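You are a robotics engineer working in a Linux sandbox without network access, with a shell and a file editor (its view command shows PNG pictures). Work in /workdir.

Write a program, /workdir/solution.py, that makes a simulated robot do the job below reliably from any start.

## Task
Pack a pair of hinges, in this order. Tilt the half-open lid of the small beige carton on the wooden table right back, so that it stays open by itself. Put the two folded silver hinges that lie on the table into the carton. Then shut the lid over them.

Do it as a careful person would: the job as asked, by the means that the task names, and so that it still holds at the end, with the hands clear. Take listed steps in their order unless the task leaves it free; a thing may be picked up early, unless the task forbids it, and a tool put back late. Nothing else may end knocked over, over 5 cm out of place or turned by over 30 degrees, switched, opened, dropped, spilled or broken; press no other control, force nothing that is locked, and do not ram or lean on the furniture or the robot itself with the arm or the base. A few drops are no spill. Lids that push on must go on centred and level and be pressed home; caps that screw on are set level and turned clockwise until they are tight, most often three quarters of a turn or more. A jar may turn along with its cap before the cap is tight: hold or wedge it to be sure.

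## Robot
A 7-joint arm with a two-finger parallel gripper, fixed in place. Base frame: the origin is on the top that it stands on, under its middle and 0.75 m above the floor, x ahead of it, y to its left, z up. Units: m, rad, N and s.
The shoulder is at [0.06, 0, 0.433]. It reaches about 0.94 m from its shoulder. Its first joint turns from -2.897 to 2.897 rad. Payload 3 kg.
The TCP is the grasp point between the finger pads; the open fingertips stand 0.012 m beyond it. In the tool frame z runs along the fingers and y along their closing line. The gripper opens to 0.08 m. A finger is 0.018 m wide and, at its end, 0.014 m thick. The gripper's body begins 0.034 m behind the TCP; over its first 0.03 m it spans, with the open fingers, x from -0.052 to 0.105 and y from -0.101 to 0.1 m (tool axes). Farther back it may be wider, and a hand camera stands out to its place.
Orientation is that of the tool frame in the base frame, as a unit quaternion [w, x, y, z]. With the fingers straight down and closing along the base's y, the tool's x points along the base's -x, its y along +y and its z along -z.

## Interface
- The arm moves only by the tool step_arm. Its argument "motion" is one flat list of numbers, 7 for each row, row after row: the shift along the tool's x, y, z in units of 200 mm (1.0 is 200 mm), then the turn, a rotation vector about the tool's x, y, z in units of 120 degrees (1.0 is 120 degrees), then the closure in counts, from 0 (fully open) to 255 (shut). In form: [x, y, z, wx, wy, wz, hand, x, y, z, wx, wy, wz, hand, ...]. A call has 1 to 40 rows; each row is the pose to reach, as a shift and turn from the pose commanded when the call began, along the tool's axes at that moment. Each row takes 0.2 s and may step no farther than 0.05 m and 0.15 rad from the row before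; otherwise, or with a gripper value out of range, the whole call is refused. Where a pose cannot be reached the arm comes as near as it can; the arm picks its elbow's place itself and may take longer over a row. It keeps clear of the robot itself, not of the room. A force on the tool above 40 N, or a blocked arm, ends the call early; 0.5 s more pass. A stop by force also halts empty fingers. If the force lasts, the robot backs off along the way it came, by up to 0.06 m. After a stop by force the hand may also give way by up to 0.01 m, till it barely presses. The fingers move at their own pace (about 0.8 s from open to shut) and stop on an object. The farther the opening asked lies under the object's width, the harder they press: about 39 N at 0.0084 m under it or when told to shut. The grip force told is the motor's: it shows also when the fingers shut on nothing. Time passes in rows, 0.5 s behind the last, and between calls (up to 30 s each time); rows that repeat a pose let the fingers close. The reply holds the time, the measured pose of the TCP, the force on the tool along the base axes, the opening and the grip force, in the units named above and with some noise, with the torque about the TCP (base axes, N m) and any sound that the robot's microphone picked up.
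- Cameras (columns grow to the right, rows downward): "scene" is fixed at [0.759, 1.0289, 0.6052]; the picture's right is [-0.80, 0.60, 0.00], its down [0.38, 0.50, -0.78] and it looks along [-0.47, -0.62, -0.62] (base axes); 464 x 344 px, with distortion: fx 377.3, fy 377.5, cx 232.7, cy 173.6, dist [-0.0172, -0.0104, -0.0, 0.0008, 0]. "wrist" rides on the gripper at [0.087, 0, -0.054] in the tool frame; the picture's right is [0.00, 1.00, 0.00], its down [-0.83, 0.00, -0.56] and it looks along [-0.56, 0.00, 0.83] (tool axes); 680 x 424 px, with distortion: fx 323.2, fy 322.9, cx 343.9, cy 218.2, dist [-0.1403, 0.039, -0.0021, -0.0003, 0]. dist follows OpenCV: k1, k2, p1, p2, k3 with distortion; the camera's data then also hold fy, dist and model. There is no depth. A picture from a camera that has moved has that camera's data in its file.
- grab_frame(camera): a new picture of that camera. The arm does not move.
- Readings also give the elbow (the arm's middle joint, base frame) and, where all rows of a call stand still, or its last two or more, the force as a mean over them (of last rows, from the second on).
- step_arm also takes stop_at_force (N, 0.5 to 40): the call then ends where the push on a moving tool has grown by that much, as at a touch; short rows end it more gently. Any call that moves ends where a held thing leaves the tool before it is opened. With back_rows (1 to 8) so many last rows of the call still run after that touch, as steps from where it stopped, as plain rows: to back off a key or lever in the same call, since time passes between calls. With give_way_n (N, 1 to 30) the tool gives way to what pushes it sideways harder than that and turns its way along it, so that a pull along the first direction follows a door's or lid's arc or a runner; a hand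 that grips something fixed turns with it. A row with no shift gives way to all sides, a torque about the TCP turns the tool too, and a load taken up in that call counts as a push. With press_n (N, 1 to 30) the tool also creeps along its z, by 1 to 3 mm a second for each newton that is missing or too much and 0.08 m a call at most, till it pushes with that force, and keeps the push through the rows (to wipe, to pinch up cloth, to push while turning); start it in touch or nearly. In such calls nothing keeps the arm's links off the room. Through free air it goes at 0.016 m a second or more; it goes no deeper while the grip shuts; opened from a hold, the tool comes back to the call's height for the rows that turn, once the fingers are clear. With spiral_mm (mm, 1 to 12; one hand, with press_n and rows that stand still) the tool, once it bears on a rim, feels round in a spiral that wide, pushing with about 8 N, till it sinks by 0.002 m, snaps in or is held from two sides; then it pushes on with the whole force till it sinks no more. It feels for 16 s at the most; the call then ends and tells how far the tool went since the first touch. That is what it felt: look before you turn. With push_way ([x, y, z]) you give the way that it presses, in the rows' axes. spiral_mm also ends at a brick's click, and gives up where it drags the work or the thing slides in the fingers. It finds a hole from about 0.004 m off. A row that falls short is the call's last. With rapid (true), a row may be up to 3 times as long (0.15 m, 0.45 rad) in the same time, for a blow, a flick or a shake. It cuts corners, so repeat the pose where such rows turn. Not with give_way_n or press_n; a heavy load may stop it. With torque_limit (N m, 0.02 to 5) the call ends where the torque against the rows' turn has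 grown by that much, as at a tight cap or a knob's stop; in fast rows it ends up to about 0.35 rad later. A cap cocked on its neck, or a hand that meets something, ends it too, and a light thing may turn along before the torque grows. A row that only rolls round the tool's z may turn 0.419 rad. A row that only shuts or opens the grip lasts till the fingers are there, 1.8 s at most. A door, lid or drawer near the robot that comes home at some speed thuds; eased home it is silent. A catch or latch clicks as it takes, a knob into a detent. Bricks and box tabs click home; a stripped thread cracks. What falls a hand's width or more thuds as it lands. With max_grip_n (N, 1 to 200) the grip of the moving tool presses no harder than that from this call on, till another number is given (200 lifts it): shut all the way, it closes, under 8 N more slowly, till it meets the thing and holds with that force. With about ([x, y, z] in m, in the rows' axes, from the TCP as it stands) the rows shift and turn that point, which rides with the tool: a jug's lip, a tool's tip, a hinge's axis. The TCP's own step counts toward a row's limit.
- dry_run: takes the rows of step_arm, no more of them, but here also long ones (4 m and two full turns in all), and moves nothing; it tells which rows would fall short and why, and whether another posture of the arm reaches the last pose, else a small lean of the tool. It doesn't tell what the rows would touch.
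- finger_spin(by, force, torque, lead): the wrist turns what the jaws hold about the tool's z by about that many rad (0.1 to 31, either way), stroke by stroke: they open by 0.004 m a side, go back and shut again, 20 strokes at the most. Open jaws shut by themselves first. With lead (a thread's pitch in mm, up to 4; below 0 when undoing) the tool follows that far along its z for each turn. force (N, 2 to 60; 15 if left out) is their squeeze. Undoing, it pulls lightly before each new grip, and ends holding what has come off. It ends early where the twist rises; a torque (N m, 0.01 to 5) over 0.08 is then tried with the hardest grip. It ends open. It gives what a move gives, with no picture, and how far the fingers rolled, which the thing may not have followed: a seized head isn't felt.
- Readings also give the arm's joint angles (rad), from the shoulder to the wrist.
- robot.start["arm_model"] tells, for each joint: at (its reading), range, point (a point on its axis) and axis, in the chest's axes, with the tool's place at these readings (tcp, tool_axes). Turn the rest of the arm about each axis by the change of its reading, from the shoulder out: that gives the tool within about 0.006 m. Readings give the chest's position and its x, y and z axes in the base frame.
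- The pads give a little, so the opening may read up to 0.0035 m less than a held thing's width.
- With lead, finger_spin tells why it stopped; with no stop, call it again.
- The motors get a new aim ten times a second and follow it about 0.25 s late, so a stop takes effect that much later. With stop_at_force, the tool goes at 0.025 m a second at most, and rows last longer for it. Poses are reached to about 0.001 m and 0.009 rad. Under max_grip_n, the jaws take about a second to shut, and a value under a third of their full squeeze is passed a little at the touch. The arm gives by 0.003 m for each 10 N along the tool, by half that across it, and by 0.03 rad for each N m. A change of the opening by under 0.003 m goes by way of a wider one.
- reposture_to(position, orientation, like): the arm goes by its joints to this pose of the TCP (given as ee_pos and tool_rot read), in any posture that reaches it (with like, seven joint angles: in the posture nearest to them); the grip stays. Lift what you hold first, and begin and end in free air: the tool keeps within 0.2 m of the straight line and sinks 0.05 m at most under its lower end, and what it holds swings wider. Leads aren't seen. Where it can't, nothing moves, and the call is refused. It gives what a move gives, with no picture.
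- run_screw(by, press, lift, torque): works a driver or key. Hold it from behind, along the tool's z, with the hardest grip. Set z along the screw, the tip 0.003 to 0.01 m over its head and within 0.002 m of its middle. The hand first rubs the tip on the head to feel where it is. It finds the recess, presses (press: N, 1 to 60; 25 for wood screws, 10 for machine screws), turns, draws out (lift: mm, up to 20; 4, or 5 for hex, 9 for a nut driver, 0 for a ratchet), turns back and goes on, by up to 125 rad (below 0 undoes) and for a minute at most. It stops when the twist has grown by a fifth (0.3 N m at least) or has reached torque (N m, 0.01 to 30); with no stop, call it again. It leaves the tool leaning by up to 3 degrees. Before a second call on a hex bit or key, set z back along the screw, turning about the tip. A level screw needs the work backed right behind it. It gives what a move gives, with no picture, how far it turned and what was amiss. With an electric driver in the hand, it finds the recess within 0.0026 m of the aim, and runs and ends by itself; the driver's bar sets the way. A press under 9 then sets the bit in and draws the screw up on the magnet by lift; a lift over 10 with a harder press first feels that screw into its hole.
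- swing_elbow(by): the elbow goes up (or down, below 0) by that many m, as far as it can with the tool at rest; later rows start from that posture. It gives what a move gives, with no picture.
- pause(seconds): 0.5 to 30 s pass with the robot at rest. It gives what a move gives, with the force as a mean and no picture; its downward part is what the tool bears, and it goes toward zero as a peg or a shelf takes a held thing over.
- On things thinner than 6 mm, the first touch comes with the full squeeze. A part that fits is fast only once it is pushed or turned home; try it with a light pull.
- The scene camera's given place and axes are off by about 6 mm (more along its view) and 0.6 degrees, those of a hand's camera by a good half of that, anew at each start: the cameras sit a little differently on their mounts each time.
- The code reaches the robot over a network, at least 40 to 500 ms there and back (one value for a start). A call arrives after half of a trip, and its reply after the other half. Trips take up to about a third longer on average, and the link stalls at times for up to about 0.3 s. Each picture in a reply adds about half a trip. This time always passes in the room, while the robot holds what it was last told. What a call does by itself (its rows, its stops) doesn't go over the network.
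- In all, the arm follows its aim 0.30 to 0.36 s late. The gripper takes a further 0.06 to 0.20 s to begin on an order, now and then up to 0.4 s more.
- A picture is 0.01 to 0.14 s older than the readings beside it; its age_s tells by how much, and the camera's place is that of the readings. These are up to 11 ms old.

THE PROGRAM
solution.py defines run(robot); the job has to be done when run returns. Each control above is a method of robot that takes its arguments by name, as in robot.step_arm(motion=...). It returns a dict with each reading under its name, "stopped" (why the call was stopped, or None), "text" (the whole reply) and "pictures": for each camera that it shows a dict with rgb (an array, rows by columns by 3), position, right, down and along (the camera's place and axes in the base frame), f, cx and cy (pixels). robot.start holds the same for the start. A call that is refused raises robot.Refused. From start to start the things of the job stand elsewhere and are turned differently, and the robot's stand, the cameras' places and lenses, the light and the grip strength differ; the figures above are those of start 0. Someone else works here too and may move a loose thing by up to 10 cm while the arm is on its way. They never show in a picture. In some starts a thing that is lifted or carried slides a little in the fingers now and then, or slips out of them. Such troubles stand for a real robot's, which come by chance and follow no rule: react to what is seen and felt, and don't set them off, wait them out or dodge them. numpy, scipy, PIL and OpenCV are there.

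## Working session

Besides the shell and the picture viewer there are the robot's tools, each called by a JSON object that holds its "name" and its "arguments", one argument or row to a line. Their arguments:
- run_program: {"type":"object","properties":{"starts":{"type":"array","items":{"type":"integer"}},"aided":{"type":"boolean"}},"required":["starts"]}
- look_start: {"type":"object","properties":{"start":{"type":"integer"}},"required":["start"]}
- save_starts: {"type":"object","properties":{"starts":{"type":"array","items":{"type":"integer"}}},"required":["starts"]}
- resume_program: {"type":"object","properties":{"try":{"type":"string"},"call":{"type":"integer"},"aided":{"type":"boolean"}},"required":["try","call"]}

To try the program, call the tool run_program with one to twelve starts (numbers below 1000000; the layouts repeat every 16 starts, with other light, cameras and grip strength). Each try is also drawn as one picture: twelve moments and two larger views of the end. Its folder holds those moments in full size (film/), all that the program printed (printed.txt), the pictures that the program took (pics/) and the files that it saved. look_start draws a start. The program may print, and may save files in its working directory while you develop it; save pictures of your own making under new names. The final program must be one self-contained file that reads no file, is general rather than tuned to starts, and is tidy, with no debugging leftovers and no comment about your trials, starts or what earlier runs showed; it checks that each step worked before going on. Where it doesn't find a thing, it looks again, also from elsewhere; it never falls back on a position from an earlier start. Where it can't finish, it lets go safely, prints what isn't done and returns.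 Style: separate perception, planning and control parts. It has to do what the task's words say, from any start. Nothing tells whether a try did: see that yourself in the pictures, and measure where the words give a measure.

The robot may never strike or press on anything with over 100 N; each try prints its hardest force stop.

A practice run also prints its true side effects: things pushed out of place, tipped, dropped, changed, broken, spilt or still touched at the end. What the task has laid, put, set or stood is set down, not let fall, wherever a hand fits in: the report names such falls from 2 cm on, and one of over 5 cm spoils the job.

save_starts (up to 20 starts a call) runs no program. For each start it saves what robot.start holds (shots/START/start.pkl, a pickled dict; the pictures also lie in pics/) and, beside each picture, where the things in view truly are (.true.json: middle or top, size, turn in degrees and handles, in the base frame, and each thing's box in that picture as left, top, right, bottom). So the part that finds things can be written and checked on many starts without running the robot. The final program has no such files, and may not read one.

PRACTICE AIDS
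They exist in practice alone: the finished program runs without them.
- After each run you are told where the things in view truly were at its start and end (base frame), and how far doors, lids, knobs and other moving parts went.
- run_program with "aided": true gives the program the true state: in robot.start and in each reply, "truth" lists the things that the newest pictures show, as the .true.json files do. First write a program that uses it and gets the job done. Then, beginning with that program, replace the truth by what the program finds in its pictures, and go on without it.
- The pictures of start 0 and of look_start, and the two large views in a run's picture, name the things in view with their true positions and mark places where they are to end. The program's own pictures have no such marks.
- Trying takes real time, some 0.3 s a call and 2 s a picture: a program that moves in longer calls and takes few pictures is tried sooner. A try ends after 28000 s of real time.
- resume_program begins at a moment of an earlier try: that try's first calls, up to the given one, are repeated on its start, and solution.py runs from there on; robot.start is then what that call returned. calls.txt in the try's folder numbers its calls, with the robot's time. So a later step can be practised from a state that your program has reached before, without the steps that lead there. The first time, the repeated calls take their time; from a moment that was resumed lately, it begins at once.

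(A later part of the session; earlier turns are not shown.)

```bash
cd /workdir && wc -l src/*.py && cat src/0_head.py src/1_perception.py
```

```text
  232 src/0_head.py
  364 src/1_perception.py
  350 src/2_plan.py
  111 src/3_ctl.py
  387 src/4_job.py
 1444 total
"""Pack two folded hinges: open the carton's lid, lay the hinges in, shut the lid.

The file has five parts: shapes, perception, planning, control and the job itself.
Lengths are in metres and angles in radians, in the robot's base frame; the table is z = 0.
"""
from contextlib import suppress
from copy import copy
from dataclasses import astuple, dataclass, replace
from functools import cache
from itertools import combinations, product

import cv2
import numpy as np
from scipy.optimize import least_squares, minimize
from scipy.spatial.transform import Rotation

rad = np.radians
UP = np.array([0.0, 0.0, 1.0])
SHOULDER = np.array([0.06, 0.0, 0.433])


class Trouble(Exception):
    """A step that cannot be finished."""


# ======================================================================================
# Shapes
# ======================================================================================

HINGE_HALF = np.array([0.0375, 0.0104, 0.0026])
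LEAF_LENGTH, KNUCKLE = 0.0194, 0.0026
CARTON_HALF_LENGTH, CARTON_HALF_WIDTH, CARTON_HEIGHT, CARD = 0.0475, 0.017, 0.027, 0.0015
LID_LENGTH, LID_STOP = 0.035, rad(150)
FLAP_RADIUS, FLAP_DEPTH, FLAP_HALF_LENGTH = 0.0322, 0.0082, 0.0427

FINGER_TIP, FINGER_HALF_WIDTH, FINGER_THICKNESS, MAX_OPENING = 0.012, 0.009, 0.014, 0.08
CAMERA_PLACE, CAMERA_SLANT = np.array([0.087, 0.0, -0.054]), rad(34.3)


def level(angle):
    """The level unit vector that points at this angle."""
    return np.array([np.cos(angle), np.sin(angle), 0.0])


def bearing(vector):
    return float(np.arctan2(vector[1], vector[0]))


def turn(rotation_vector):
    return cv2.Rodrigues(np.asarray(rotation_vector, float))[0]


def turn_between(first, second):
    """The rotation vector from one set of axes to another, along the first."""
    return Rotation.from_matrix(first.T @ second).as_rotvec()


def gap(first, second):
    """The distance between two places, seen from above."""
    return float(np.hypot(first[0] - second[0], first[1] - second[1]))


@dataclass(frozen=True)
class Pose:
    """A place and three axes (the columns of a rotation matrix)."""
    place: np.ndarray
    axes: np.ndarray

    def outer(self, points):
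        return self.place + np.asarray(points) @ self.axes.T

    def inner(self, points):
        return (np.asarray(points) - self.place) @ self.axes

    def shifted(self, shift):
        return Pose(self.place + shift, self.axes)

    def backed(self, distance):
        return self.shifted(-distance * self.axes[:, 2])

    def carrying(self, pose):
        return Pose(self.outer(pose.place), self.axes @ pose.axes)

    def holding(self, pose):
        return Pose(self.inner(pose.place), self.axes.T @ pose.axes)


CORNERS = np.array([[x, y, z] for x in (-1, 1) for y in (-1, 1) for z in (-1, 1)], float)
EDGES = np.array([(i, i | bit) for i in range(8) for bit in (1, 2, 4) if not i & bit])


@cache
def edge_points(half):
    """Points 3 mm apart along all twelve edges of a box."""
    return np.vstack([np.linspace(a, b, 2 + int(np.linalg.norm(b - a) / 0.003)) for a, b in (CORNERS * half)[EDGES]])


@dataclass(frozen=True)
class Box:
    pose: Pose
    half: np.ndarray

    @staticmethod
    def spanning(frame, low, high):
        low, high = np.array(low, float), np.array(high, float)
        return Box(Pose(frame.outer((low + high) / 2), frame.axes), np.abs(high - low) / 2)

    def grown(self, margin):
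        return Box(self.pose, np.maximum(self.half + margin, 0))

    def corners(self):
        return self.pose.outer(CORNERS * self.half)

    def outline(self):
        return self.pose.outer(edge_points(tuple(self.half.round(5))))

    def distance(self, points):
        """Signed distances of points from the box."""
        beyond = np.abs(self.pose.inner(points)) - self.half
        return np.linalg.norm(np.maximum(beyond, 0), axis=-1) + np.minimum(beyond.max(-1), 0)


BASE = Pose(np.zeros(3), np.eye(3))
STAND = Box.spanning(BASE, [-0.25, -0.125, 0.06], [0.15, 0.212, 0.105])


def level_pose(x, y, z, yaw):
    return Pose(np.array([x, y, z]), turn(UP * yaw))


def hinge_box(pose):
    """A folded hinge: its x runs along the knuckle, its z through the leaves."""
    return Box(pose, HINGE_HALF)


def finger_boxes(tool, opening):
    steps = [(FINGER_TIP, -0.007, FINGER_THICKNESS), (-0.007, -0.02, 0.022), (-0.02, -0.034, 0.028)]
    return [Box.spanning(tool, [-FINGER_HALF_WIDTH, side * opening / 2, front],
                         [FINGER_HALF_WIDTH, side * (opening / 2 + thickness), back])
            for front, back, thickness in steps for side in (-1, 1)]


def finger_shades(tool, opening):
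    """Boxes that cover all that the hand's camera sees of the fingers and their links."""
    links = [Box.spanning(tool, [-0.012, side * (opening / 2 + inner), front], [0.013, side * (opening / 2 + outer), back])
             for inner, outer, front, back in ((0.002, 0.03, -0.008, -0.02), (0.005, 0.05, -0.018, -0.04))
             for side in (-1, 1)]
    return [box.grown(0.0012) for box in finger_boxes(tool, opening)] + links


def palm_boxes(tool):
    return [Box.spanning(tool, [-0.052, -0.045, -0.2], [0.045, 0.045, -0.034]),
            Box.spanning(tool, [-0.033, -0.103, -0.1], [0.033, 0.103, -0.034]),
            Box.spanning(tool, [0.03, -0.028, -0.11], [0.112, 0.028, -0.034])]


@dataclass(frozen=True)
class Hinge:
    """A hinge at rest, with its x along the knuckle. Its leaves gape by an angle, and it lies on
    one of them or stands on both like a roof."""
    x: float
    y: float
    yaw: float
    gape: float = 0.0
    roof: bool = False

    @property
    def place(self):
        return np.array([self.x, self.y, 0.0])

    @property
    def frame(self):
        return level_pose(self.x, self.y, KNUCKLE, self.yaw)

    @property
    def folded(self):
        return self.gape < rad(14) and not self.roof

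    def _leaves(self, knuckle):
        first, (a, b, _) = (-(np.pi + self.gape) / 2 if self.roof else 0.0), HINGE_HALF
        return [Box.spanning(Pose(knuckle.place, knuckle.axes @ turn([angle, 0, 0])),
                             [-a, LEAF_LENGTH - 2 * b, 0], [a, LEAF_LENGTH, side * KNUCKLE])
                for angle, side in ((first, -1), (first + self.gape, 1))]

    def knuckle_frame(self):
        corners = np.vstack([leaf.corners() for leaf in self._leaves(BASE)])
        low, high = corners.min(0), corners.max(0)
        return self.frame.carrying(Pose(np.array([0, -(low[1] + high[1]) / 2, -low[2] - KNUCKLE]), BASE.axes))

    def boxes(self):
        return self._leaves(self.knuckle_frame()) if self.gape or self.roof else [hinge_box(self.frame)]


@dataclass(frozen=True)
class Carton:
    """The carton: its x runs along the lid's fold and its y from the fold to the front."""
    x: float
    y: float
    yaw: float
    lid: float

    @property
    def frame(self):
        return level_pose(self.x, self.y, 0.0, self.yaw)

    @property
    def place(self):
        return np.array([self.x, self.y, 0.0])

    def shifted(self, shift):
        return replace(self, x=self.x + shift[0], y=self.y + shift[1])

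    def lid_frame(self, angle=None):
        """At the fold: y runs out along the lid and z through its printed face."""
        fold = np.array([0.0, -CARTON_HALF_WIDTH, CARTON_HEIGHT])
        return self.frame.carrying(Pose(fold, turn([self.lid if angle is None else angle, 0, 0])))

    def body_box(self):
        a, b = CARTON_HALF_LENGTH, CARTON_HALF_WIDTH
        return Box.spanning(self.frame, [-a, -b, 0], [a, b, CARTON_HEIGHT])

    def mouth(self):
        a, b = CARTON_HALF_LENGTH - CARD, CARTON_HALF_WIDTH - CARD
        return Box.spanning(self.frame, [-a, -b, CARTON_HEIGHT], [a, b, CARTON_HEIGHT])

    def lid_boxes(self):
        lid, a, f = self.lid_frame(), CARTON_HALF_LENGTH, FLAP_HALF_LENGTH
        return [Box.spanning(lid, [-a, 0, -CARD / 2], [a, LID_LENGTH, CARD / 2]),
                Box.spanning(lid, [-f, FLAP_RADIUS - CARD / 2, -FLAP_DEPTH], [f, FLAP_RADIUS + CARD / 2, 0])]

    def boxes(self):
        return [self.body_box()] + self.lid_boxes()


# ======================================================================================
# Perception
# ======================================================================================

@dataclass(frozen=True)
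class Tint:
    """A mix of log red, green and blue that doesn't change with the light's strength, and by how
    much the thing stands out from the wooden table in it."""
    mix: tuple
    contrast: float


STEEL = Tint((-1.0, 0.0, 1.0), 0.2)
SLOPING_STEEL = Tint(STEEL.mix, 0.11)
BEIGE = Tint((-0.56, 1.0, -0.44), 0.044)
PEN_WIDTH = 0.6
FALL_REACH = 0.2
MOUNT_SPREAD = np.array([0.003, 0.003, 0.003, 0.006, 0.006, 0.006, 0.006])


class View:
    """A picture without its lens distortion, and the place that it was taken from."""

    def __init__(self, picture):
        rgb, pad = np.asarray(picture["rgb"], np.float32), 40
        self.given_focal = np.array([picture["f"], picture.get("fy", picture["f"])], float)
        self.middle = np.array([picture["cx"], picture["cy"]], float) + pad
        lens = np.array([[self.given_focal[0], 0, picture["cx"]], [0, self.given_focal[1], picture["cy"]], [0, 0, 1]])
        padded = lens + np.array([[0, 0, pad], [0, 0, pad], [0, 0, 0]])
        maps = cv2.initUndistortRectifyMap(lens, np.array(picture.get("dist", np.zeros(5)), float), None, padded,
                                           (rgb.shape[1] + 2 * pad, rgb.shape[0] + 2 * pad), cv2.CV_32FC1)
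        self.colour = cv2.remap(np.log(cv2.GaussianBlur(rgb, (0, 0), 0.8) + 8), *maps, cv2.INTER_LINEAR,
                                borderMode=cv2.BORDER_REPLICATE)
        self.seen = cv2.remap(np.ones(rgb.shape[:2], np.float32), *maps, cv2.INTER_LINEAR) > 0.99
        axes = np.column_stack([picture["right"], picture["down"], picture["along"]])
        self.given = Pose(np.array(picture["position"], float), Rotation.from_matrix(axes).as_matrix())
        self.correct(np.zeros(7))

    def correct(self, mount):
        """Allow for how the camera sits: a shift, a turn and a change of its focal length."""
        self.eye = self.given.carrying(Pose(mount[:3], turn(mount[3:6])))
        self.focal = self.given_focal * (1 + mount[6])

    def project(self, points):
        local = self.eye.inner(points)
        return self.middle + self.focal * local[..., :2] / np.maximum(local[..., 2:], 0.005)

    def on_table(self, pixels):
        rays = np.column_stack([(pixels - self.middle) / self.focal, np.ones(len(pixels))]) @ self.eye.axes.T
        return self.eye.place - rays * self.eye.place[2] / rays[:, 2:]

    def silhouette(self, boxes, window=None):
        """How much of each pixel of the window the boxes cover."""
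        rows, columns = window or (slice(0, self.seen.shape[0]), slice(0, self.seen.shape[1]))
        mask = np.zeros((rows.stop - rows.start, columns.stop - columns.start), np.uint8)
        for box in boxes:
            pixels = self.project(box.corners()) - (columns.start, rows.start)
            cv2.fillConvexPoly(mask, cv2.convexHull(np.round(pixels * 16).astype(np.int32)), 255, cv2.LINE_AA, 4)
        return mask.astype(np.float32) / 255

    def without(self, boxes):
        """This view with what the boxes cover taken as not seen."""
        view = copy(self)
        view.seen = self.seen & (self.silhouette(boxes) == 0)
        return view

    def tint(self, tint):
        return self.colour @ np.array(tint.mix, np.float32)

    def contours(self):
        shade = self.colour.mean(-1)
        slope = np.hypot(cv2.Sobel(shade, cv2.CV_32F, 1, 0), cv2.Sobel(shade, cv2.CV_32F, 0, 1))
        return cv2.GaussianBlur(np.minimum(slope, 0.5), (0, 0), 1.5)

    def sample(self, image, points):
        """The image's values at a grid of points."""
        return cv2.remap(image, self.project(points).astype(np.float32), None, cv2.INTER_LINEAR)

    def from_above(self, image, centre, reach, pitch):
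        """The image laid out on the table's plane, which of it was seen, and where each pixel lies."""
        line = np.arange(-reach, reach, pitch)
        places = np.stack([*np.meshgrid(centre[0] + line, centre[1] + line), np.zeros((len(line),) * 2)], -1)
        return self.sample(image, places), self.sample(self.seen.astype(np.float32), places) > 0.99, places


def grain_matches(first, second, search, half=20):
    """Pairs of places at which two plans of the table show the same patch of grain."""
    (a, seen_a, places), (b, seen_b, _) = first, second
    border, pitch, pairs = half + search, places[0, 1, 0] - places[0, 0, 0], []
    for row, column in product(range(border, len(a) - border, 24), repeat=2):
        patch = np.s_[row - half:row + half + 1, column - half:column + half + 1]
        if seen_a[patch].all() and seen_b[patch].all():
            around = b[row - border:row + border + 1, column - border:column + border + 1]
            likeness = cv2.matchTemplate(around, a[patch], cv2.TM_CCOEFF_NORMED)
            _, best, _, (x, y) = cv2.minMaxLoc(likeness)
            if best > 0.7 and 0 < min(x, y) and max(x, y) < 2 * search:
                low, high = likeness[[y, y - 1], [x - 1, x]], likeness[[y, y + 1], [x + 1, x]]
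                shift = np.array([x, y]) - search + (low - high) / (2 * (low + high - 2 * best) - 1e-9)
                pairs.append((places[row, column], places[row, column] + pitch * np.append(shift, 0)))
    return np.array(pairs).reshape(-1, 2, 3)


def mount_error(views, centre):
    """How the hand's camera really sits: so that the table's grain lies alike in all views."""
    def plan(view):
        shade, seen, places = view.from_above(view.colour.mean(-1), centre, 0.2, 0.0007)
        grain = cv2.GaussianBlur(shade, (0, 0), 1.0) - cv2.GaussianBlur(shade, (0, 0), 6)
        return np.clip(grain, -0.08, 0.08), seen, places

    def misfits(mount, matches):
        for view in views:
            view.correct(mount)
        apart = [(a.on_table(in_a) - b.on_table(in_b))[:, :2].ravel() for a, b, in_a, in_b in matches]
        return np.concatenate([1000 * part for part in apart] + [0.2 * mount / MOUNT_SPREAD])

    mount = np.zeros(7)
    for search, scatter in ((20, 1.0), (5, 0.3)):
        misfits(mount, [])
        matches = []
        for (a, plan_a), (b, plan_b) in combinations([(view, plan(view)) for view in views], 2):
            pairs = grain_matches(plan_a, plan_b, search)
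            matches.append((a, b, a.project(pairs[:, 0]), b.project(pairs[:, 1])))
        mount = least_squares(misfits, mount, args=(matches,), loss="cauchy", f_scale=scatter, x_scale=0.003).x
    return mount if np.all(np.abs(mount) < 4 * MOUNT_SPREAD) else np.zeros(7)


class Patch:
    """The part of a view round a thing, with each pixel's evidence for it from -1 to 1."""

    def __init__(self, view, tint, boxes, margin):
        grown = [box.grown(margin) for box in boxes]
        pixels = view.project(np.vstack([box.corners() for box in grown]))
        size = np.array(view.seen.shape[::-1])
        low = np.clip(pixels.min(0), 0, size - 1).astype(int)
        high = np.clip(pixels.max(0), low + 1, size).astype(int)
        self.view, self.window = view, np.s_[low[1]:high[1], low[0]:high[0]]
        self.seen = view.seen[self.window]
        values = view.tint(tint)[self.window]
        around = self.seen & (view.silhouette([box.grown(0.003) for box in boxes], self.window) == 0)
        self.table = np.median(values[around]) if around.any() else values.max()
        self.evidence = np.clip(4 * (values - self.table) / tint.contrast - 2, -1, 1).astype(np.float32) * self.seen
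        self.pitch = view.eye.inner(boxes[0].pose.place)[2] / view.focal[0]

    def ignoring(self, other):
        """Leave out the pixels that speak for another thing."""
        self.seen = self.seen & (cv2.blur(other.evidence, (3, 3)) < 0.5)
        self.evidence *= self.seen
        return self

    def score(self, boxes):
        """The area that speaks for the boxes, less the area that speaks against them."""
        drawn = [box.grown(-PEN_WIDTH * self.pitch) for box in boxes]
        return float(np.vdot(self.view.silhouette(drawn, self.window), self.evidence)) * self.pitch ** 2

    def agreement(self, boxes, holes=()):
        """From 0 to 1: how well the thing fills the boxes' outline, but for the holes, and stops at it."""
        inside = self.view.silhouette(boxes, self.window) > 0.5
        near = self.view.silhouette([box.grown(0.005) for box in boxes], self.window) > 0.5
        counted = self.seen & (self.view.silhouette(holes, self.window) < 0.5)
        found = counted & (self.evidence > 0)
        if (inside & self.seen).sum() < 0.3 * self.view.silhouette(boxes).sum() or (inside & counted).sum() < 20:
            return 0.0
        return (inside & found).sum() / ((inside & counted) | (near & found)).sum()


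def descend(cost, start, size, tries):
    simplex = np.vstack([start, start + size * np.eye(len(start))])
    return minimize(cost, start, method="Nelder-Mead",
                    options=dict(initial_simplex=simplex, xatol=0.02, fatol=np.inf, maxfev=tries))


def best_fit(patches, shape, starts, steps):
    """The numbers for which shape(numbers) gives the boxes that fit the patches best, and their score."""
    def cost(scaled):
        boxes = shape(scaled * steps)
        return -sum(patch.score(boxes) for patch in patches)

    steps = np.array(steps)
    best = min((descend(cost, np.array(start) / steps, 1.0, 120) for start in starts), key=lambda fit: fit.fun)
    best = descend(cost, descend(cost, best.x, -0.5, 200).x, 0.2, 200)
    return best.x * steps, -best.fun


def blobs(view, tint, lengths, widths):
    """(x, y, yaw) of the oblong spots of this tint, as if they lay on the table; the boldest first."""
    pitch = 0.002
    centre = view.on_table(view.middle[None])[0]
    values, seen, places = view.from_above(view.tint(tint), centre, min(0.8, 1.4 * view.eye.place[2]), pitch)
    if not seen.any():
        return []
    values = cv2.GaussianBlur(np.where(seen, values, np.median(values[seen])), (0, 0), 1.2)
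    disc = cv2.getStructuringElement(cv2.MORPH_ELLIPSE, (int(widths[1] / pitch) | 1,) * 2)
    ground = cv2.morphologyEx(cv2.GaussianBlur(values, (0, 0), 2.5), cv2.MORPH_OPEN, disc)
    bold = (values - ground) / tint.contrast
    spots = []
    for threshold in (0.55, 0.8):
        mask = cv2.morphologyEx((bold > threshold).astype(np.uint8), cv2.MORPH_OPEN, np.ones((4, 4), np.uint8))
        for contour in cv2.findContours(mask, cv2.RETR_EXTERNAL, cv2.CHAIN_APPROX_SIMPLE)[0]:
            middle, sides, angle = cv2.minAreaRect(contour)
            width, length = pitch * (np.sort(sides) + 1)
            filled = cv2.contourArea(contour) / max(1.0, sides[0] * sides[1])
            place = places[0, 0, :2] + pitch * np.array(middle)
            if (lengths[0] < length < lengths[1] and widths[0] < width < widths[1] and filled > 0.6
                    and gap(place, SHOULDER) < 1.05 and all(gap(place, spot[1:]) > 0.015 for spot in spots)):
                spots.append((-filled, *place, rad(angle + (90 if sides[0] < sides[1] else 0))))
    return [spot[1:] for spot in sorted(spots)]


def fit_carton(views, guesses, lid_known=False):
    """The carton near one of the guesses that fits the views best, and its worst agreement."""
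    def carton(numbers):
        return Carton(*numbers[:3], guesses[0].lid if lid_known else np.clip(numbers[3], 0, LID_STOP + rad(4)))

    count = 3 if lid_known else 4
    around = guesses[0].boxes()
    patches = [Patch(view, BEIGE, around, 0.035).ignoring(Patch(view, STEEL, around, 0.035)) for view in views]
    numbers, _ = best_fit(patches, lambda numbers: carton(numbers).boxes(),
                          [astuple(guess)[:count] for guess in guesses], [0.004, 0.004, 0.06, 0.15][:count])
    best = carton(numbers)
    holes = [] if rad(20) < best.lid < rad(100) else [best.mouth()]
    return best, min(patch.agreement(best.boxes(), holes) for patch in patches)


def carton_guesses(x, y, yaw, lids=(rad(65), rad(10), rad(140))):
    """Either side of a spot may be the front, and of an open carton the spot may be the lid alone."""
    return [Carton(x, y, yaw + flip, lid).shifted(shift * level(yaw + flip + np.pi / 2))
            for lid in lids for shift in ((0.015, 0.032) if lid > np.pi / 2 else (0.0,)) for flip in (0, np.pi)]


def carton_spots(view):
    return blobs(view, BEIGE, (0.075, 0.15), (0.024, 0.095))


def hinge_spots(view, tint):
    return blobs(view, tint, (0.055, 0.105), (0.012, 0.055))


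def fit_hinge(views, guess, may_gape=False, tint=STEEL):
    """The hinge near the guess that fits the views best, and its worst agreement."""
    patches = [Patch(view, tint, guess.boxes(), 0.022) for view in views]
    start, steps = [guess.x, guess.y, guess.yaw], [0.003, 0.003, 0.06]
    start, score = best_fit(patches, lambda numbers: Hinge(*numbers).boxes(), [start], steps)
    fits = [(1.02 * score, Hinge(*start))]
    for roof, flips in ((False, (0, np.pi)), (True, (0,))) if may_gape else ():
        def hinge(numbers):
            return Hinge(*numbers[:3], np.clip(numbers[3], 0, np.pi), roof)

        starts = [[*start[:2], start[2] + flip, gape] for flip in flips for gape in rad([35, 90, 150])]
        numbers, score = best_fit(patches, lambda numbers: hinge(numbers).boxes(), starts, steps + [0.3])
        fits.append((score, hinge(numbers)))
    best = max(fits, key=lambda fit: fit[0])[1]
    return best, min(patch.agreement(best.boxes()) for patch in patches)


def carton_in(views, last, lid_known):
    """The carton where it last was or else anywhere in the views, or None."""
    lids = [last.lid] if lid_known else [last.lid, *rad([5, 65, 110, 145])]
    best, agreement = fit_carton(views, [replace(last, lid=lid) for lid in lids], lid_known)
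    if agreement < 0.85:
        for spot in carton_spots(views[-1])[:3]:
            if gap(spot, last.place) < 0.2:
                other, other_agreement = fit_carton(views, carton_guesses(*spot, lids), lid_known)
                if other_agreement > agreement + 0.03:
                    best, agreement = other, other_agreement
    return best if agreement > 0.62 else None


def fit_fallen_hinge(views, guess):
    """A fall may have spread the leaves, and a sloping leaf mirrors the table and looks dull."""
    bright = fit_hinge(views, guess, may_gape=True)
    if bright[1] > 0.85:
        return bright
    return max(bright, fit_hinge(views, guess, may_gape=True, tint=SLOPING_STEEL), key=lambda fit: fit[1])


def hinges_in(view, fall=None, least=0.8):
    """The hinges in a view, the likeliest first. Near the place of a fall they needn't look folded."""
    fits = [fit_hinge([view], Hinge(*spot)) for spot in hinge_spots(view, STEEL)[:10]]
    hinges = [hinge for hinge, agreement in sorted(fits, key=lambda fit: -fit[1]) if agreement > least]
    for tint in (SLOPING_STEEL, STEEL) if fall is not None else ():
        for spot in hinge_spots(view, tint):
            if gap(spot, fall) < FALL_REACH and all(gap(spot, hinge.place) > 0.015 for hinge in hinges):
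                hinge, agreement = fit_hinge([view], Hinge(*spot), tint=tint)
                hinges += [hinge] if agreement > 0.55 else []
    return hinges


def hinges_on_table(views, fall):
    """The hinges that two views from different sides show in the same places. What lies lower or
    higher than the table seems to shift between them."""
    first, second = (hinges_in(view, fall, 0.82) for view in views)
    return [hinge for hinge in second if any(gap(hinge.place, other.place) < 0.014 for other in first)]


def carton_on_table(views):
    """The carton that two views from different sides show in the same place, or None."""
    first, second = (carton_spots(view) for view in views)
    spots = [spot for spot in second if any(gap(spot, other) < 0.05 for other in first)]
    carton, agreement = max((fit_carton(views, carton_guesses(*spot)) for spot in spots[:3]),
                            key=lambda fit: fit[1], default=(None, 0.0))
    return carton if agreement > 0.66 else None


def pattern_of(values):
    """A grid of values as a unit vector, with less weight on lines that run all along its rows."""
    values = values - values.mean(1, keepdims=True) / 2 - values.mean() / 2
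    return values / (np.linalg.norm(values) + 1e-9)


class Markings:
    """The holes, joints and rim of a hinge in the fingers, by which it is followed while it is carried."""

    def __init__(self, view, tool, held):
        self.held = held
        self.heel = held.outer([FINGER_HALF_WIDTH - HINGE_HALF[0], 0, 0])
        along, across = np.meshgrid(np.arange(-0.016, 0.0385, 0.0006), np.arange(-0.0115, 0.0116, 0.0006))
        self.points = np.stack([along, across, np.full_like(along, -KNUCKLE)], -1)
        self.pattern = self._read(view.contours(), view, tool, np.zeros(5))

    def _slid(self, numbers):
        rotation = turn([0, *numbers[3:]])
        return Pose(self.heel + numbers[:3] + rotation @ (self.held.place - self.heel), rotation @ self.held.axes)

    def _read(self, contours, view, tool, numbers):
        return pattern_of(view.sample(contours, tool.carrying(self._slid(numbers)).outer(self.points)))

    def follow(self, view, tool):
        """Where the hinge now sits in the tool's frame, slid along the pads or tipped about its heel,
        and how alike it looks, from 0 to 1."""
        contours, steps = view.contours(), np.array([0.002, 0.0007, 0.002, 0.05, 0.015])

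        def cost(scaled):
            likeness = np.vdot(self._read(contours, view, tool, scaled * steps), self.pattern)
            return 0.004 * np.linalg.norm(scaled) - likeness

        grid = [np.array([x, 0, z, pitch, 0.0]) for x in range(-6, 7) for z in (-2, 0, 2) for pitch in range(-16, 5)]
        best = min((descend(cost, start, 0.7, 300) for start in sorted(grid, key=cost)[:6]), key=lambda fit: fit.fun)
        return self._slid(best.x * steps), -best.fun


def steel_on(view, carton):
    """How many square metres of steel show through the carton's mouth, and how many on the rest of it."""
    patch = Patch(view, STEEL, carton.boxes(), 0.02)
    mouth = view.silhouette([carton.mouth().grown(0.0005)], patch.window) > 0.5
    rest = (view.silhouette(carton.boxes(), patch.window) > 0.5) & ~mouth
    steel = cv2.morphologyEx((patch.evidence > 0).astype(np.uint8), cv2.MORPH_OPEN, np.ones((3, 3), np.uint8)) > 0
    return (steel & mouth).sum() * patch.pitch ** 2, (steel & rest).sum() * patch.pitch ** 2


def bare_table(view, hinge):
    """A test of whether a box lies over bare table, as the view shows it round the hinge."""
    bare = view.seen.copy()
    for tint, most in ((STEEL, 0.4), (BEIGE, 0.85)):
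        excess = cv2.GaussianBlur(view.tint(tint), (0, 0), 2) - Patch(view, tint, hinge.boxes(), 0.02).table
        bare &= (-0.9 < excess / tint.contrast) & (excess / tint.contrast < most)
    bare |= view.silhouette([box.grown(0.004) for box in hinge.boxes()]) > 0

    def is_bare(box):
        corners = view.project(box.corners())
        return (corners > 0).all() and (corners < bare.shape[::-1]).all() and bare[view.silhouette([box]) > 0].mean() > 0.97

    return is_bare
```

```bash
cd /workdir && cat src/2_plan.py
```

```text
# ======================================================================================
# Planning
# ======================================================================================

UPPER_ARM, FOREARM, FOREARM_KINK, WRIST_BACK, WRIST_SIDE = 0.3266, 0.3928, 0.2116, 0.207, 0.088
WRIST_SPAN, WRIST_BEND = (0.225, 0.715), rad(30)
WRIST_TWIST = (rad(70), rad(380))
TRAVEL_HEIGHT, SURVEY_HEIGHT = 0.09, 0.46
PINCH_OPENING, PICK_OPENING, RELEASE_OPENING = 0.019, 0.036, 0.027
PINCH_RADIUS, PINCH_END = 0.023, rad(119)
CARRY_HEIGHT, CARRY_ROOM, WAITING_DISTANCE = 0.011, 0.006, 0.058


def tool_axes(heading, lean=0.0):
    """Fingers down and the camera's side at this heading; a lean points the fingers that way."""
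    ahead = level(heading)
    return np.column_stack([ahead, np.cross(-UP, ahead), -UP]) @ turn([0, lean, 0])


def tool_with(point, at, axes):
    """The pose with these axes that brings a point of the tool to a place."""
    return Pose(at - axes @ np.asarray(point), axes)


def azimuth(place):
    return bearing(place - SHOULDER)


def swing_of(pose):
    """The rotation vector that takes fingers from straight down to this pose's lean."""
    axis = np.cross(-UP, pose.axes[:, 2])
    size = np.linalg.norm(axis)
    return axis if size < 1e-9 else axis / size * np.arctan2(size, -pose.axes[2, 2])


def twist_of(pose):
    """The hand's heading from the arm's own, counted round the way that the last joint can go."""
    heading = bearing(turn(-swing_of(pose)) @ pose.axes[:, 0])
    return (heading - azimuth(pose.place) - rad(45)) % (2 * np.pi) + rad(45)


def wrist_span(pose):
    """How far the wrist is from the shoulder."""
    x, y, z = pose.backed(WRIST_BACK).inner(SHOULDER)
    return float(np.hypot(np.hypot(x, y) - WRIST_SIDE, z))


def wrist_bend(pose):
    """By how much the fingers point farther outward than the forearm, with the elbow up."""
    along, wrist = pose.axes[:, 2], pose.backed(WRIST_BACK).place
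    outward = level(azimuth(wrist))
    side = outward - (outward @ along) * along
    wrist = wrist - WRIST_SIDE * side / np.linalg.norm(side) - SHOULDER
    span = np.linalg.norm(wrist)
    dip = (np.arctan2(-wrist[2], wrist @ outward) + FOREARM_KINK
           + np.arccos(np.clip((FOREARM ** 2 + span ** 2 - UPPER_ARM ** 2) / (2 * FOREARM * span), -1, 1)))
    forearm = np.cos(dip) * outward - np.sin(dip) * UP
    return float(np.sign(dip - np.arctan2(-along[2], along @ outward)) * np.arccos(np.clip(forearm @ along, -1, 1)))


def in_reach(pose):
    return (WRIST_SPAN[0] <= wrist_span(pose) <= WRIST_SPAN[1] and wrist_bend(pose) <= WRIST_BEND
            and WRIST_TWIST[0] <= twist_of(pose) <= WRIST_TWIST[1])


def within_reach(pose, margin=0.003):
    """The pose, drawn in or pushed out as far as the arm needs."""
    outward = level(azimuth(pose.place))
    for _ in range(150):
        span = wrist_span(pose)
        if span > WRIST_SPAN[1] - margin:
            pose = pose.shifted(-0.002 * outward)
        elif span < WRIST_SPAN[0] + margin or wrist_bend(pose) > WRIST_BEND:
            pose = pose.shifted(0.002 * outward)
        else:
            break
    return pose


def easy_joints(pose):
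    """Joint angles near which the arm holds this pose with its elbow up."""
    return [azimuth(pose.place), 0.4, 0.0, 2.3, 0.0, 0.6, np.pi - twist_of(pose)]


def clearance(first, second):
    """The least distance between two groups of boxes; below zero they overlap."""
    least = 0.05
    for a in first:
        for b in second:
            if b.distance(a.pose.place) - np.linalg.norm(a.half) < least:
                least = min(least, a.distance(b.outline()).min(), b.distance(a.outline()).min())
    return least


def hand_clearance(tool, opening, obstacles):
    """The hand's distance from the obstacles, and the palm's from the table."""
    palm = palm_boxes(tool)
    lowest = min(box.corners()[:, 2].min() for box in palm)
    return min(lowest - 0.01, clearance(palm + finger_boxes(tool, opening), obstacles))


def sweep(start, goal, pivot=(0, 0, 0), step=0.04):
    """Poses in which a point of the tool goes straight while the wrist turns the way that it can."""
    twists, swings = (twist_of(start), twist_of(goal)), (swing_of(start), swing_of(goal))
    first, last = start.outer(pivot), goal.outer(pivot)
    count = 2 + int(max(np.linalg.norm(last - first), 0.16 * abs(twists[1] - twists[0])) / step)
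    for share in np.linspace(0, 1, count):
        heading = azimuth(start.place + share * (goal.place - start.place)) + twists[0] + share * (twists[1] - twists[0])
        axes = turn(swings[0] + share * (swings[1] - swings[0])) @ tool_axes(heading)
        yield tool_with(pivot, first + share * (last - first), axes)


def raised(pose, is_clear):
    """The lowest pose in reach above this one that passes a test."""
    poses = (within_reach(pose.shifted(lift * UP), margin=0.0) for lift in np.arange(0, 0.2, 0.003))
    return next(filter(is_clear, poses), pose.shifted(0.2 * UP))


def travel(start, goal, height=TRAVEL_HEIGHT):
    """Up, across and down, keeping off the stand."""
    ends = (pose.shifted(max(0.0, height - pose.place[2]) * UP) for pose in (start, goal))
    return [raised(within_reach(pose), lambda pose: clearance(palm_boxes(pose), [STAND]) > 0.012)
            for pose in sweep(*ends)] + [goal]


def view_pose(target, heading, distance, lean=0.0):
    """The pose from which the hand's camera looks at the target, or the nearest in reach."""
    twist = np.clip((heading - azimuth(target) - rad(45)) % (2 * np.pi) + rad(45), rad(85), rad(365))
    sight = np.array([-np.sin(CAMERA_SLANT), 0, np.cos(CAMERA_SLANT)])
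    pose = tool_with(CAMERA_PLACE + distance * sight, target, tool_axes(azimuth(target) + twist, lean))
    return within_reach(pose.shifted(max(0.0, TRAVEL_HEIGHT - pose.place[2]) * UP), margin=0.01)


def survey_poses(target, twist):
    """Two poses above everything on the table that look at the target from different sides."""
    poses = [view_pose(target, azimuth(target) + twist, 0.56, lean) for lean in rad([45, 15])]
    return [within_reach(pose.shifted((SURVEY_HEIGHT - pose.place[2]) * UP), margin=0.02) for pose in poses]


def handy_heading(place, axis):
    """Of the two headings along an axis, the one nearer to the middle of the wrist's range."""
    return min((axis, axis + np.pi), key=lambda h: abs(twist_of(Pose(place, tool_axes(h))) - rad(215)))


def lid_views(carton):
    """From before and behind one end: between them the outlines tell any angle of the lid."""
    along, front = level(handy_heading(carton.place, carton.yaw)), carton.frame.axes[:, 1]
    return [view_pose(carton.frame.outer([0, -0.005, 0.03]), bearing(along + side * front), 0.2) for side in (-1.5, 0.6)]


def tip_toward(axes, way):
    """The corner, edge or face of the shut fingertips that lies farthest along a way."""
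    tips = np.array([[x * FINGER_HALF_WIDTH, y * FINGER_THICKNESS, FINGER_TIP] for x in (-1, 1) for y in (-1, 1)])
    ahead = tips @ axes.T @ way
    return tips[ahead > ahead.max() - 0.0002].mean(0)


def first_in_reach(paths):
    for path in paths:
        if all(in_reach(pose) for pose in path):
            return path
    raise Trouble("it is out of the arm's reach")


def stances(place, axis):
    """(heading, lean) along an axis: upright first, then leaning outward for a longer reach."""
    heading = handy_heading(place, axis)
    for lean in rad([0, 10, 20, 30]):
        for way in (heading, heading + np.pi):
            yield way, lean * np.sign(np.cos(way - azimuth(place)))


def pinch_arc(carton):
    """Fingers along the lid, with their pads on both its faces below the flap, swinging it about its
    fold for as far as the palm stays off the table."""
    def pinch(angle, heading, lean):
        lid = carton.lid_frame(angle)
        along, out = level(heading), -lid.axes[:, 1]
        return Pose(lid.outer([0, PINCH_RADIUS, 0]),
                    np.column_stack([along, np.cross(out, along), out]) @ turn([0, lean, 0]))

    angles = np.linspace(carton.lid, PINCH_END, 2 + int(abs(PINCH_END - carton.lid) / rad(3)))
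    return first_in_reach([pinch(angle, *stance) for angle in angles] for stance in stances(carton.place, carton.yaw))


def past_flap(pinch, carton, distance):
    """A pose this far out along the lid from a pinch, with the lid and its flap midway between the fingers."""
    inward = pinch.axes[:, 1] * np.sign(pinch.axes[:, 1] @ carton.frame.axes[:, 1])
    out = np.cross(inward, carton.frame.axes[:, 0])
    return within_reach(pinch.shifted((FLAP_DEPTH - CARD / 2) / 2 * inward + distance * out * np.sign(out[2])), margin=0.0)


def flap_press_arc(carton):
    """The shut fingertips ride on the flap's edge and take the lid down to its stop."""
    edges = [carton.lid_frame(angle).outer([0, FLAP_RADIUS, -FLAP_DEPTH]) - 0.0005 * UP
             for angle in np.arange(carton.lid - rad(4), LID_STOP + rad(2), rad(3))]
    holds = (tool_axes(*stance) for stance in stances(carton.place, carton.yaw))
    return first_in_reach([tool_with(tip_toward(axes, -UP), edge, axes) for edge in edges] for axes in holds)


def closing_arc(fold, angle, length, thickness, overlap):
    """The shut fingers take a lid's or leaf's edge up from behind, then its outer face down.
    The fold's x is the axis and its y is where the edge ends up."""
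    front, touches = fold.axes[:, 1], []
    for now in np.linspace(angle, 0, 2 + int(angle / rad(6))):
        swung = Pose(fold.place, fold.axes @ turn([now, 0, 0]))
        touch = (swung.outer([0, length, thickness]) - overlap * UP if now > np.pi / 2
                 else swung.outer([0, length - overlap, thickness]))
        touches.append(np.maximum(touch, [-np.inf, -np.inf, 0.002]))
    touches.insert(0, touches[0] - 0.008 * front + (0.008 * UP if angle < rad(60) else 0))
    across = handy_heading(fold.place, bearing(front))
    holds = (tool_axes(*stance) for stance in [(across, 0.0), *stances(fold.place, bearing(fold.axes[:, 0]))])
    return first_in_reach([tool_with(tip_toward(axes, front - UP), touch, axes) for touch in touches] for axes in holds)


def shutting_arc(carton):
    return closing_arc(carton.lid_frame(0.0), carton.lid, LID_LENGTH, CARD / 2, 0.007)


def folding_arc(hinge):
    return closing_arc(hinge.knuckle_frame(), hinge.gape, LEAF_LENGTH, KNUCKLE, 0.005)


def squeeze_pose(hinge):
    """Fingers on the table on both sides of a hinge's middle."""
    holds = (tool_axes(*stance) for stance in stances(hinge.place, hinge.yaw))
    return first_in_reach([tool_with(tip_toward(axes, -UP), hinge.place + 0.0005 * UP, axes)] for axes in holds)[0]


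def probe_pose(carton, height):
    """The shut fingers fit into the carton lengthwise; they lean so that the palm clears the lid."""
    back = -carton.frame.axes[:, 1]
    heading = handy_heading(carton.place, bearing(back))
    holds = (tool_axes(way, rad(10) * (level(way) @ back)) for way in (heading, heading + np.pi))
    middle = carton.place + 0.002 * back + (height + FINGER_HALF_WIDTH * np.sin(rad(10))) * UP
    return first_in_reach([tool_with([0, 0, FINGER_TIP], middle, axes)] for axes in holds)[0]


def pick_pose(hinge, heading, lean):
    """Grip a hinge across one end, with the rest of it pointing to the camera's side."""
    ahead = level(hinge.yaw) * np.sign(np.cos(heading - hinge.yaw))
    heel = hinge.place - (HINGE_HALF[0] - 0.001) * ahead
    return tool_with([-FINGER_HALF_WIDTH, 0, FINGER_TIP], heel, tool_axes(bearing(ahead), lean))


def hover_over(pose, height):
    return within_reach(pose.shifted(height * UP), margin=0.0)


def pick_choices(hinge, obstacles, room=0.003):
    """(heading, lean) of the grips that the hand fits into and reaches, the best first."""
    choices = []
    for heading, lean in product((hinge.yaw, hinge.yaw + np.pi), rad([10, 5, 15, 0, 20, 25])):
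        pose = pick_pose(hinge, heading, lean)
        if in_reach(pose):
            free = min(hand_clearance(p, PICK_OPENING, obstacles) for p in (pose, hover_over(pose, 0.025)))
            if free > room:
                cost = abs(lean - rad(4)) - 40 * min(free, 0.012) + 20 * max(0, wrist_span(pose) - 0.70)
                choices.append((cost, heading, lean))
    return [choice[1:] for choice in sorted(choices)]


def drag_touches(hinge, obstacles):
    """Poses in which the shut fingertips press on a hinge, the most upright first."""
    touches = []
    for lean, along, heading in product(rad([0, 8, 12, 15, 18, 21, 25, 30]), (0, -0.014, 0.014, -0.026, 0.026),
                                        rad(np.arange(0, 360, 10))):
        axes = tool_axes(heading, lean)
        pose = tool_with(tip_toward(axes, -UP), hinge.frame.outer([along, 0, KNUCKLE]), axes)
        if len(touches) < 80 and in_reach(pose):
            room = min(hand_clearance(p, 0.0, obstacles) for p in (pose, pose.backed(0.02)))
            touches += [(lean + 10 * abs(along) - 30 * min(room, 0.008), pose)] if room > 0.003 else []
    return [pose for _, pose in sorted(touches, key=lambda touch: touch[0])]


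def drag_path(hinge, obstacles, is_bare, room):
    """The poses of the shortest slide over bare table to where the hinge has room and can be gripped, or None."""
    def slide(distance, way, twist, share):
        return Hinge(*(hinge.place + share * distance * level(way))[:2], hinge.yaw + share * twist)

    moves = sorted(product((0.025, 0.045, 0.07, 0.1, 0.13), rad(np.arange(0, 360, 20)), rad([0, -30, 30, -60, 60])),
                   key=lambda move: move[0] + 0.04 * abs(move[2]))
    touches = drag_touches(hinge, obstacles)
    least = min(0.004, clearance(Hinge(hinge.x, hinge.y, hinge.yaw).boxes(), obstacles)) - 0.001
    for move in moves:
        hinges = [slide(*move, share) for share in np.linspace(0, 1, 6)]
        if (clearance(hinges[-1].boxes(), obstacles) > room and is_bare(hinge_box(hinges[-1].frame).grown(0.008))
                and all(clearance(h.boxes(), obstacles) > least for h in hinges[1:-1])
                and pick_choices(hinges[-1], obstacles, room=0.007)):
            for touch in touches:
                path = [h.frame.carrying(hinge.frame.holding(touch)) for h in hinges]
                if all(map(in_reach, path)) and all(hand_clearance(pose, 0.0, obstacles) > 0.002 for pose in path[1:]):
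                    return path
    return None


def placing_pose(carton, held, heading, floor):
    """The fingers don't fit into the carton: they stay over its rim and slant the hinge's free end
    down to the floor, no more steeply than they must. Returns None where no slant will do."""
    ahead = level(carton.yaw) * np.sign(np.cos(heading - carton.yaw))
    toe, obstacles = held.outer([HINGE_HALF[0], 0, KNUCKLE]), carton.boxes()
    for lift, slant in product((0.0, 0.004, 0.008, 0.012), rad(np.arange(16, 38))):
        at = carton.place + (HINGE_HALF[0] - 0.001) * ahead + (floor + lift) * UP
        pose = tool_with(toe, at, tool_axes(bearing(ahead), -slant) @ held.axes.T)
        if in_reach(pose) and hand_clearance(pose, RELEASE_OPENING, obstacles) > 0.0015:
            return pose
    return None


def carried_over(pose, held, obstacles):
    """The pose, raised just enough for the hand and its hinge to clear the table and the obstacles."""
    def is_clear(pose):
        hinge = hinge_box(pose.carrying(held))
        return (hinge.corners()[:, 2].min() > CARRY_HEIGHT and clearance([hinge], obstacles) > CARRY_ROOM
                and hand_clearance(pose, 2 * HINGE_HALF[1], obstacles) > CARRY_ROOM)

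    return raised(pose, is_clear)


def lined_up(carton, held, placing, x, y):
    """Upright fingers, turned as for placing, with the hinge on the table at a place in the carton's frame."""
    return tool_with(held.place, carton.frame.outer([x, y, KNUCKLE]), tool_axes(bearing(placing.axes[:, 0])))


def carry_path(start, carton, held, placing, obstacles):
    """Round the carton to its front, low over the table: a hinge that falls far springs open."""
    x, y, _ = carton.frame.inner(start.outer(held.place))
    before = y > WAITING_DISTANCE
    corner = lined_up(carton, held, placing, np.clip(x, -0.07, 0.07) if before else np.copysign(0.11, x), 0.075)
    poses = [*sweep(start, corner, held.place, 0.02),
             *sweep(corner, lined_up(carton, held, placing, 0, WAITING_DISTANCE), held.place, 0.02)]
    poses = [carried_over(pose, held, obstacles) for pose in poses]
    heights = [max(pose.place[2] for pose in poses[max(0, k - 1):k + 2]) for k in range(len(poses))]
    return [hover_over(pose, height - pose.place[2]) for pose, height in zip(poses, heights)]


def hop_path(start, carton, held, placing):
    """Up, with a halt that keeps the corner sharp, and across the front wall to the mouth."""
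    over = carried_over(lined_up(carton, held, placing, 0, 0), held, carton.boxes())
    corner = start.shifted(max(0.0, over.place[2] - start.place[2]) * UP)
    return [corner, corner, over]


def best_placing(carton, held, floor, hand):
    """The placing pose that turns the wrist least from where the hand is, or None."""
    poses = [placing_pose(carton, held, carton.yaw + flip, floor) for flip in (0, np.pi)]
    return min((pose for pose in poses if pose is not None), default=None,
               key=lambda pose: abs(twist_of(pose) - twist_of(hand)) + 100 * max(0, wrist_span(pose) - 0.70))
```

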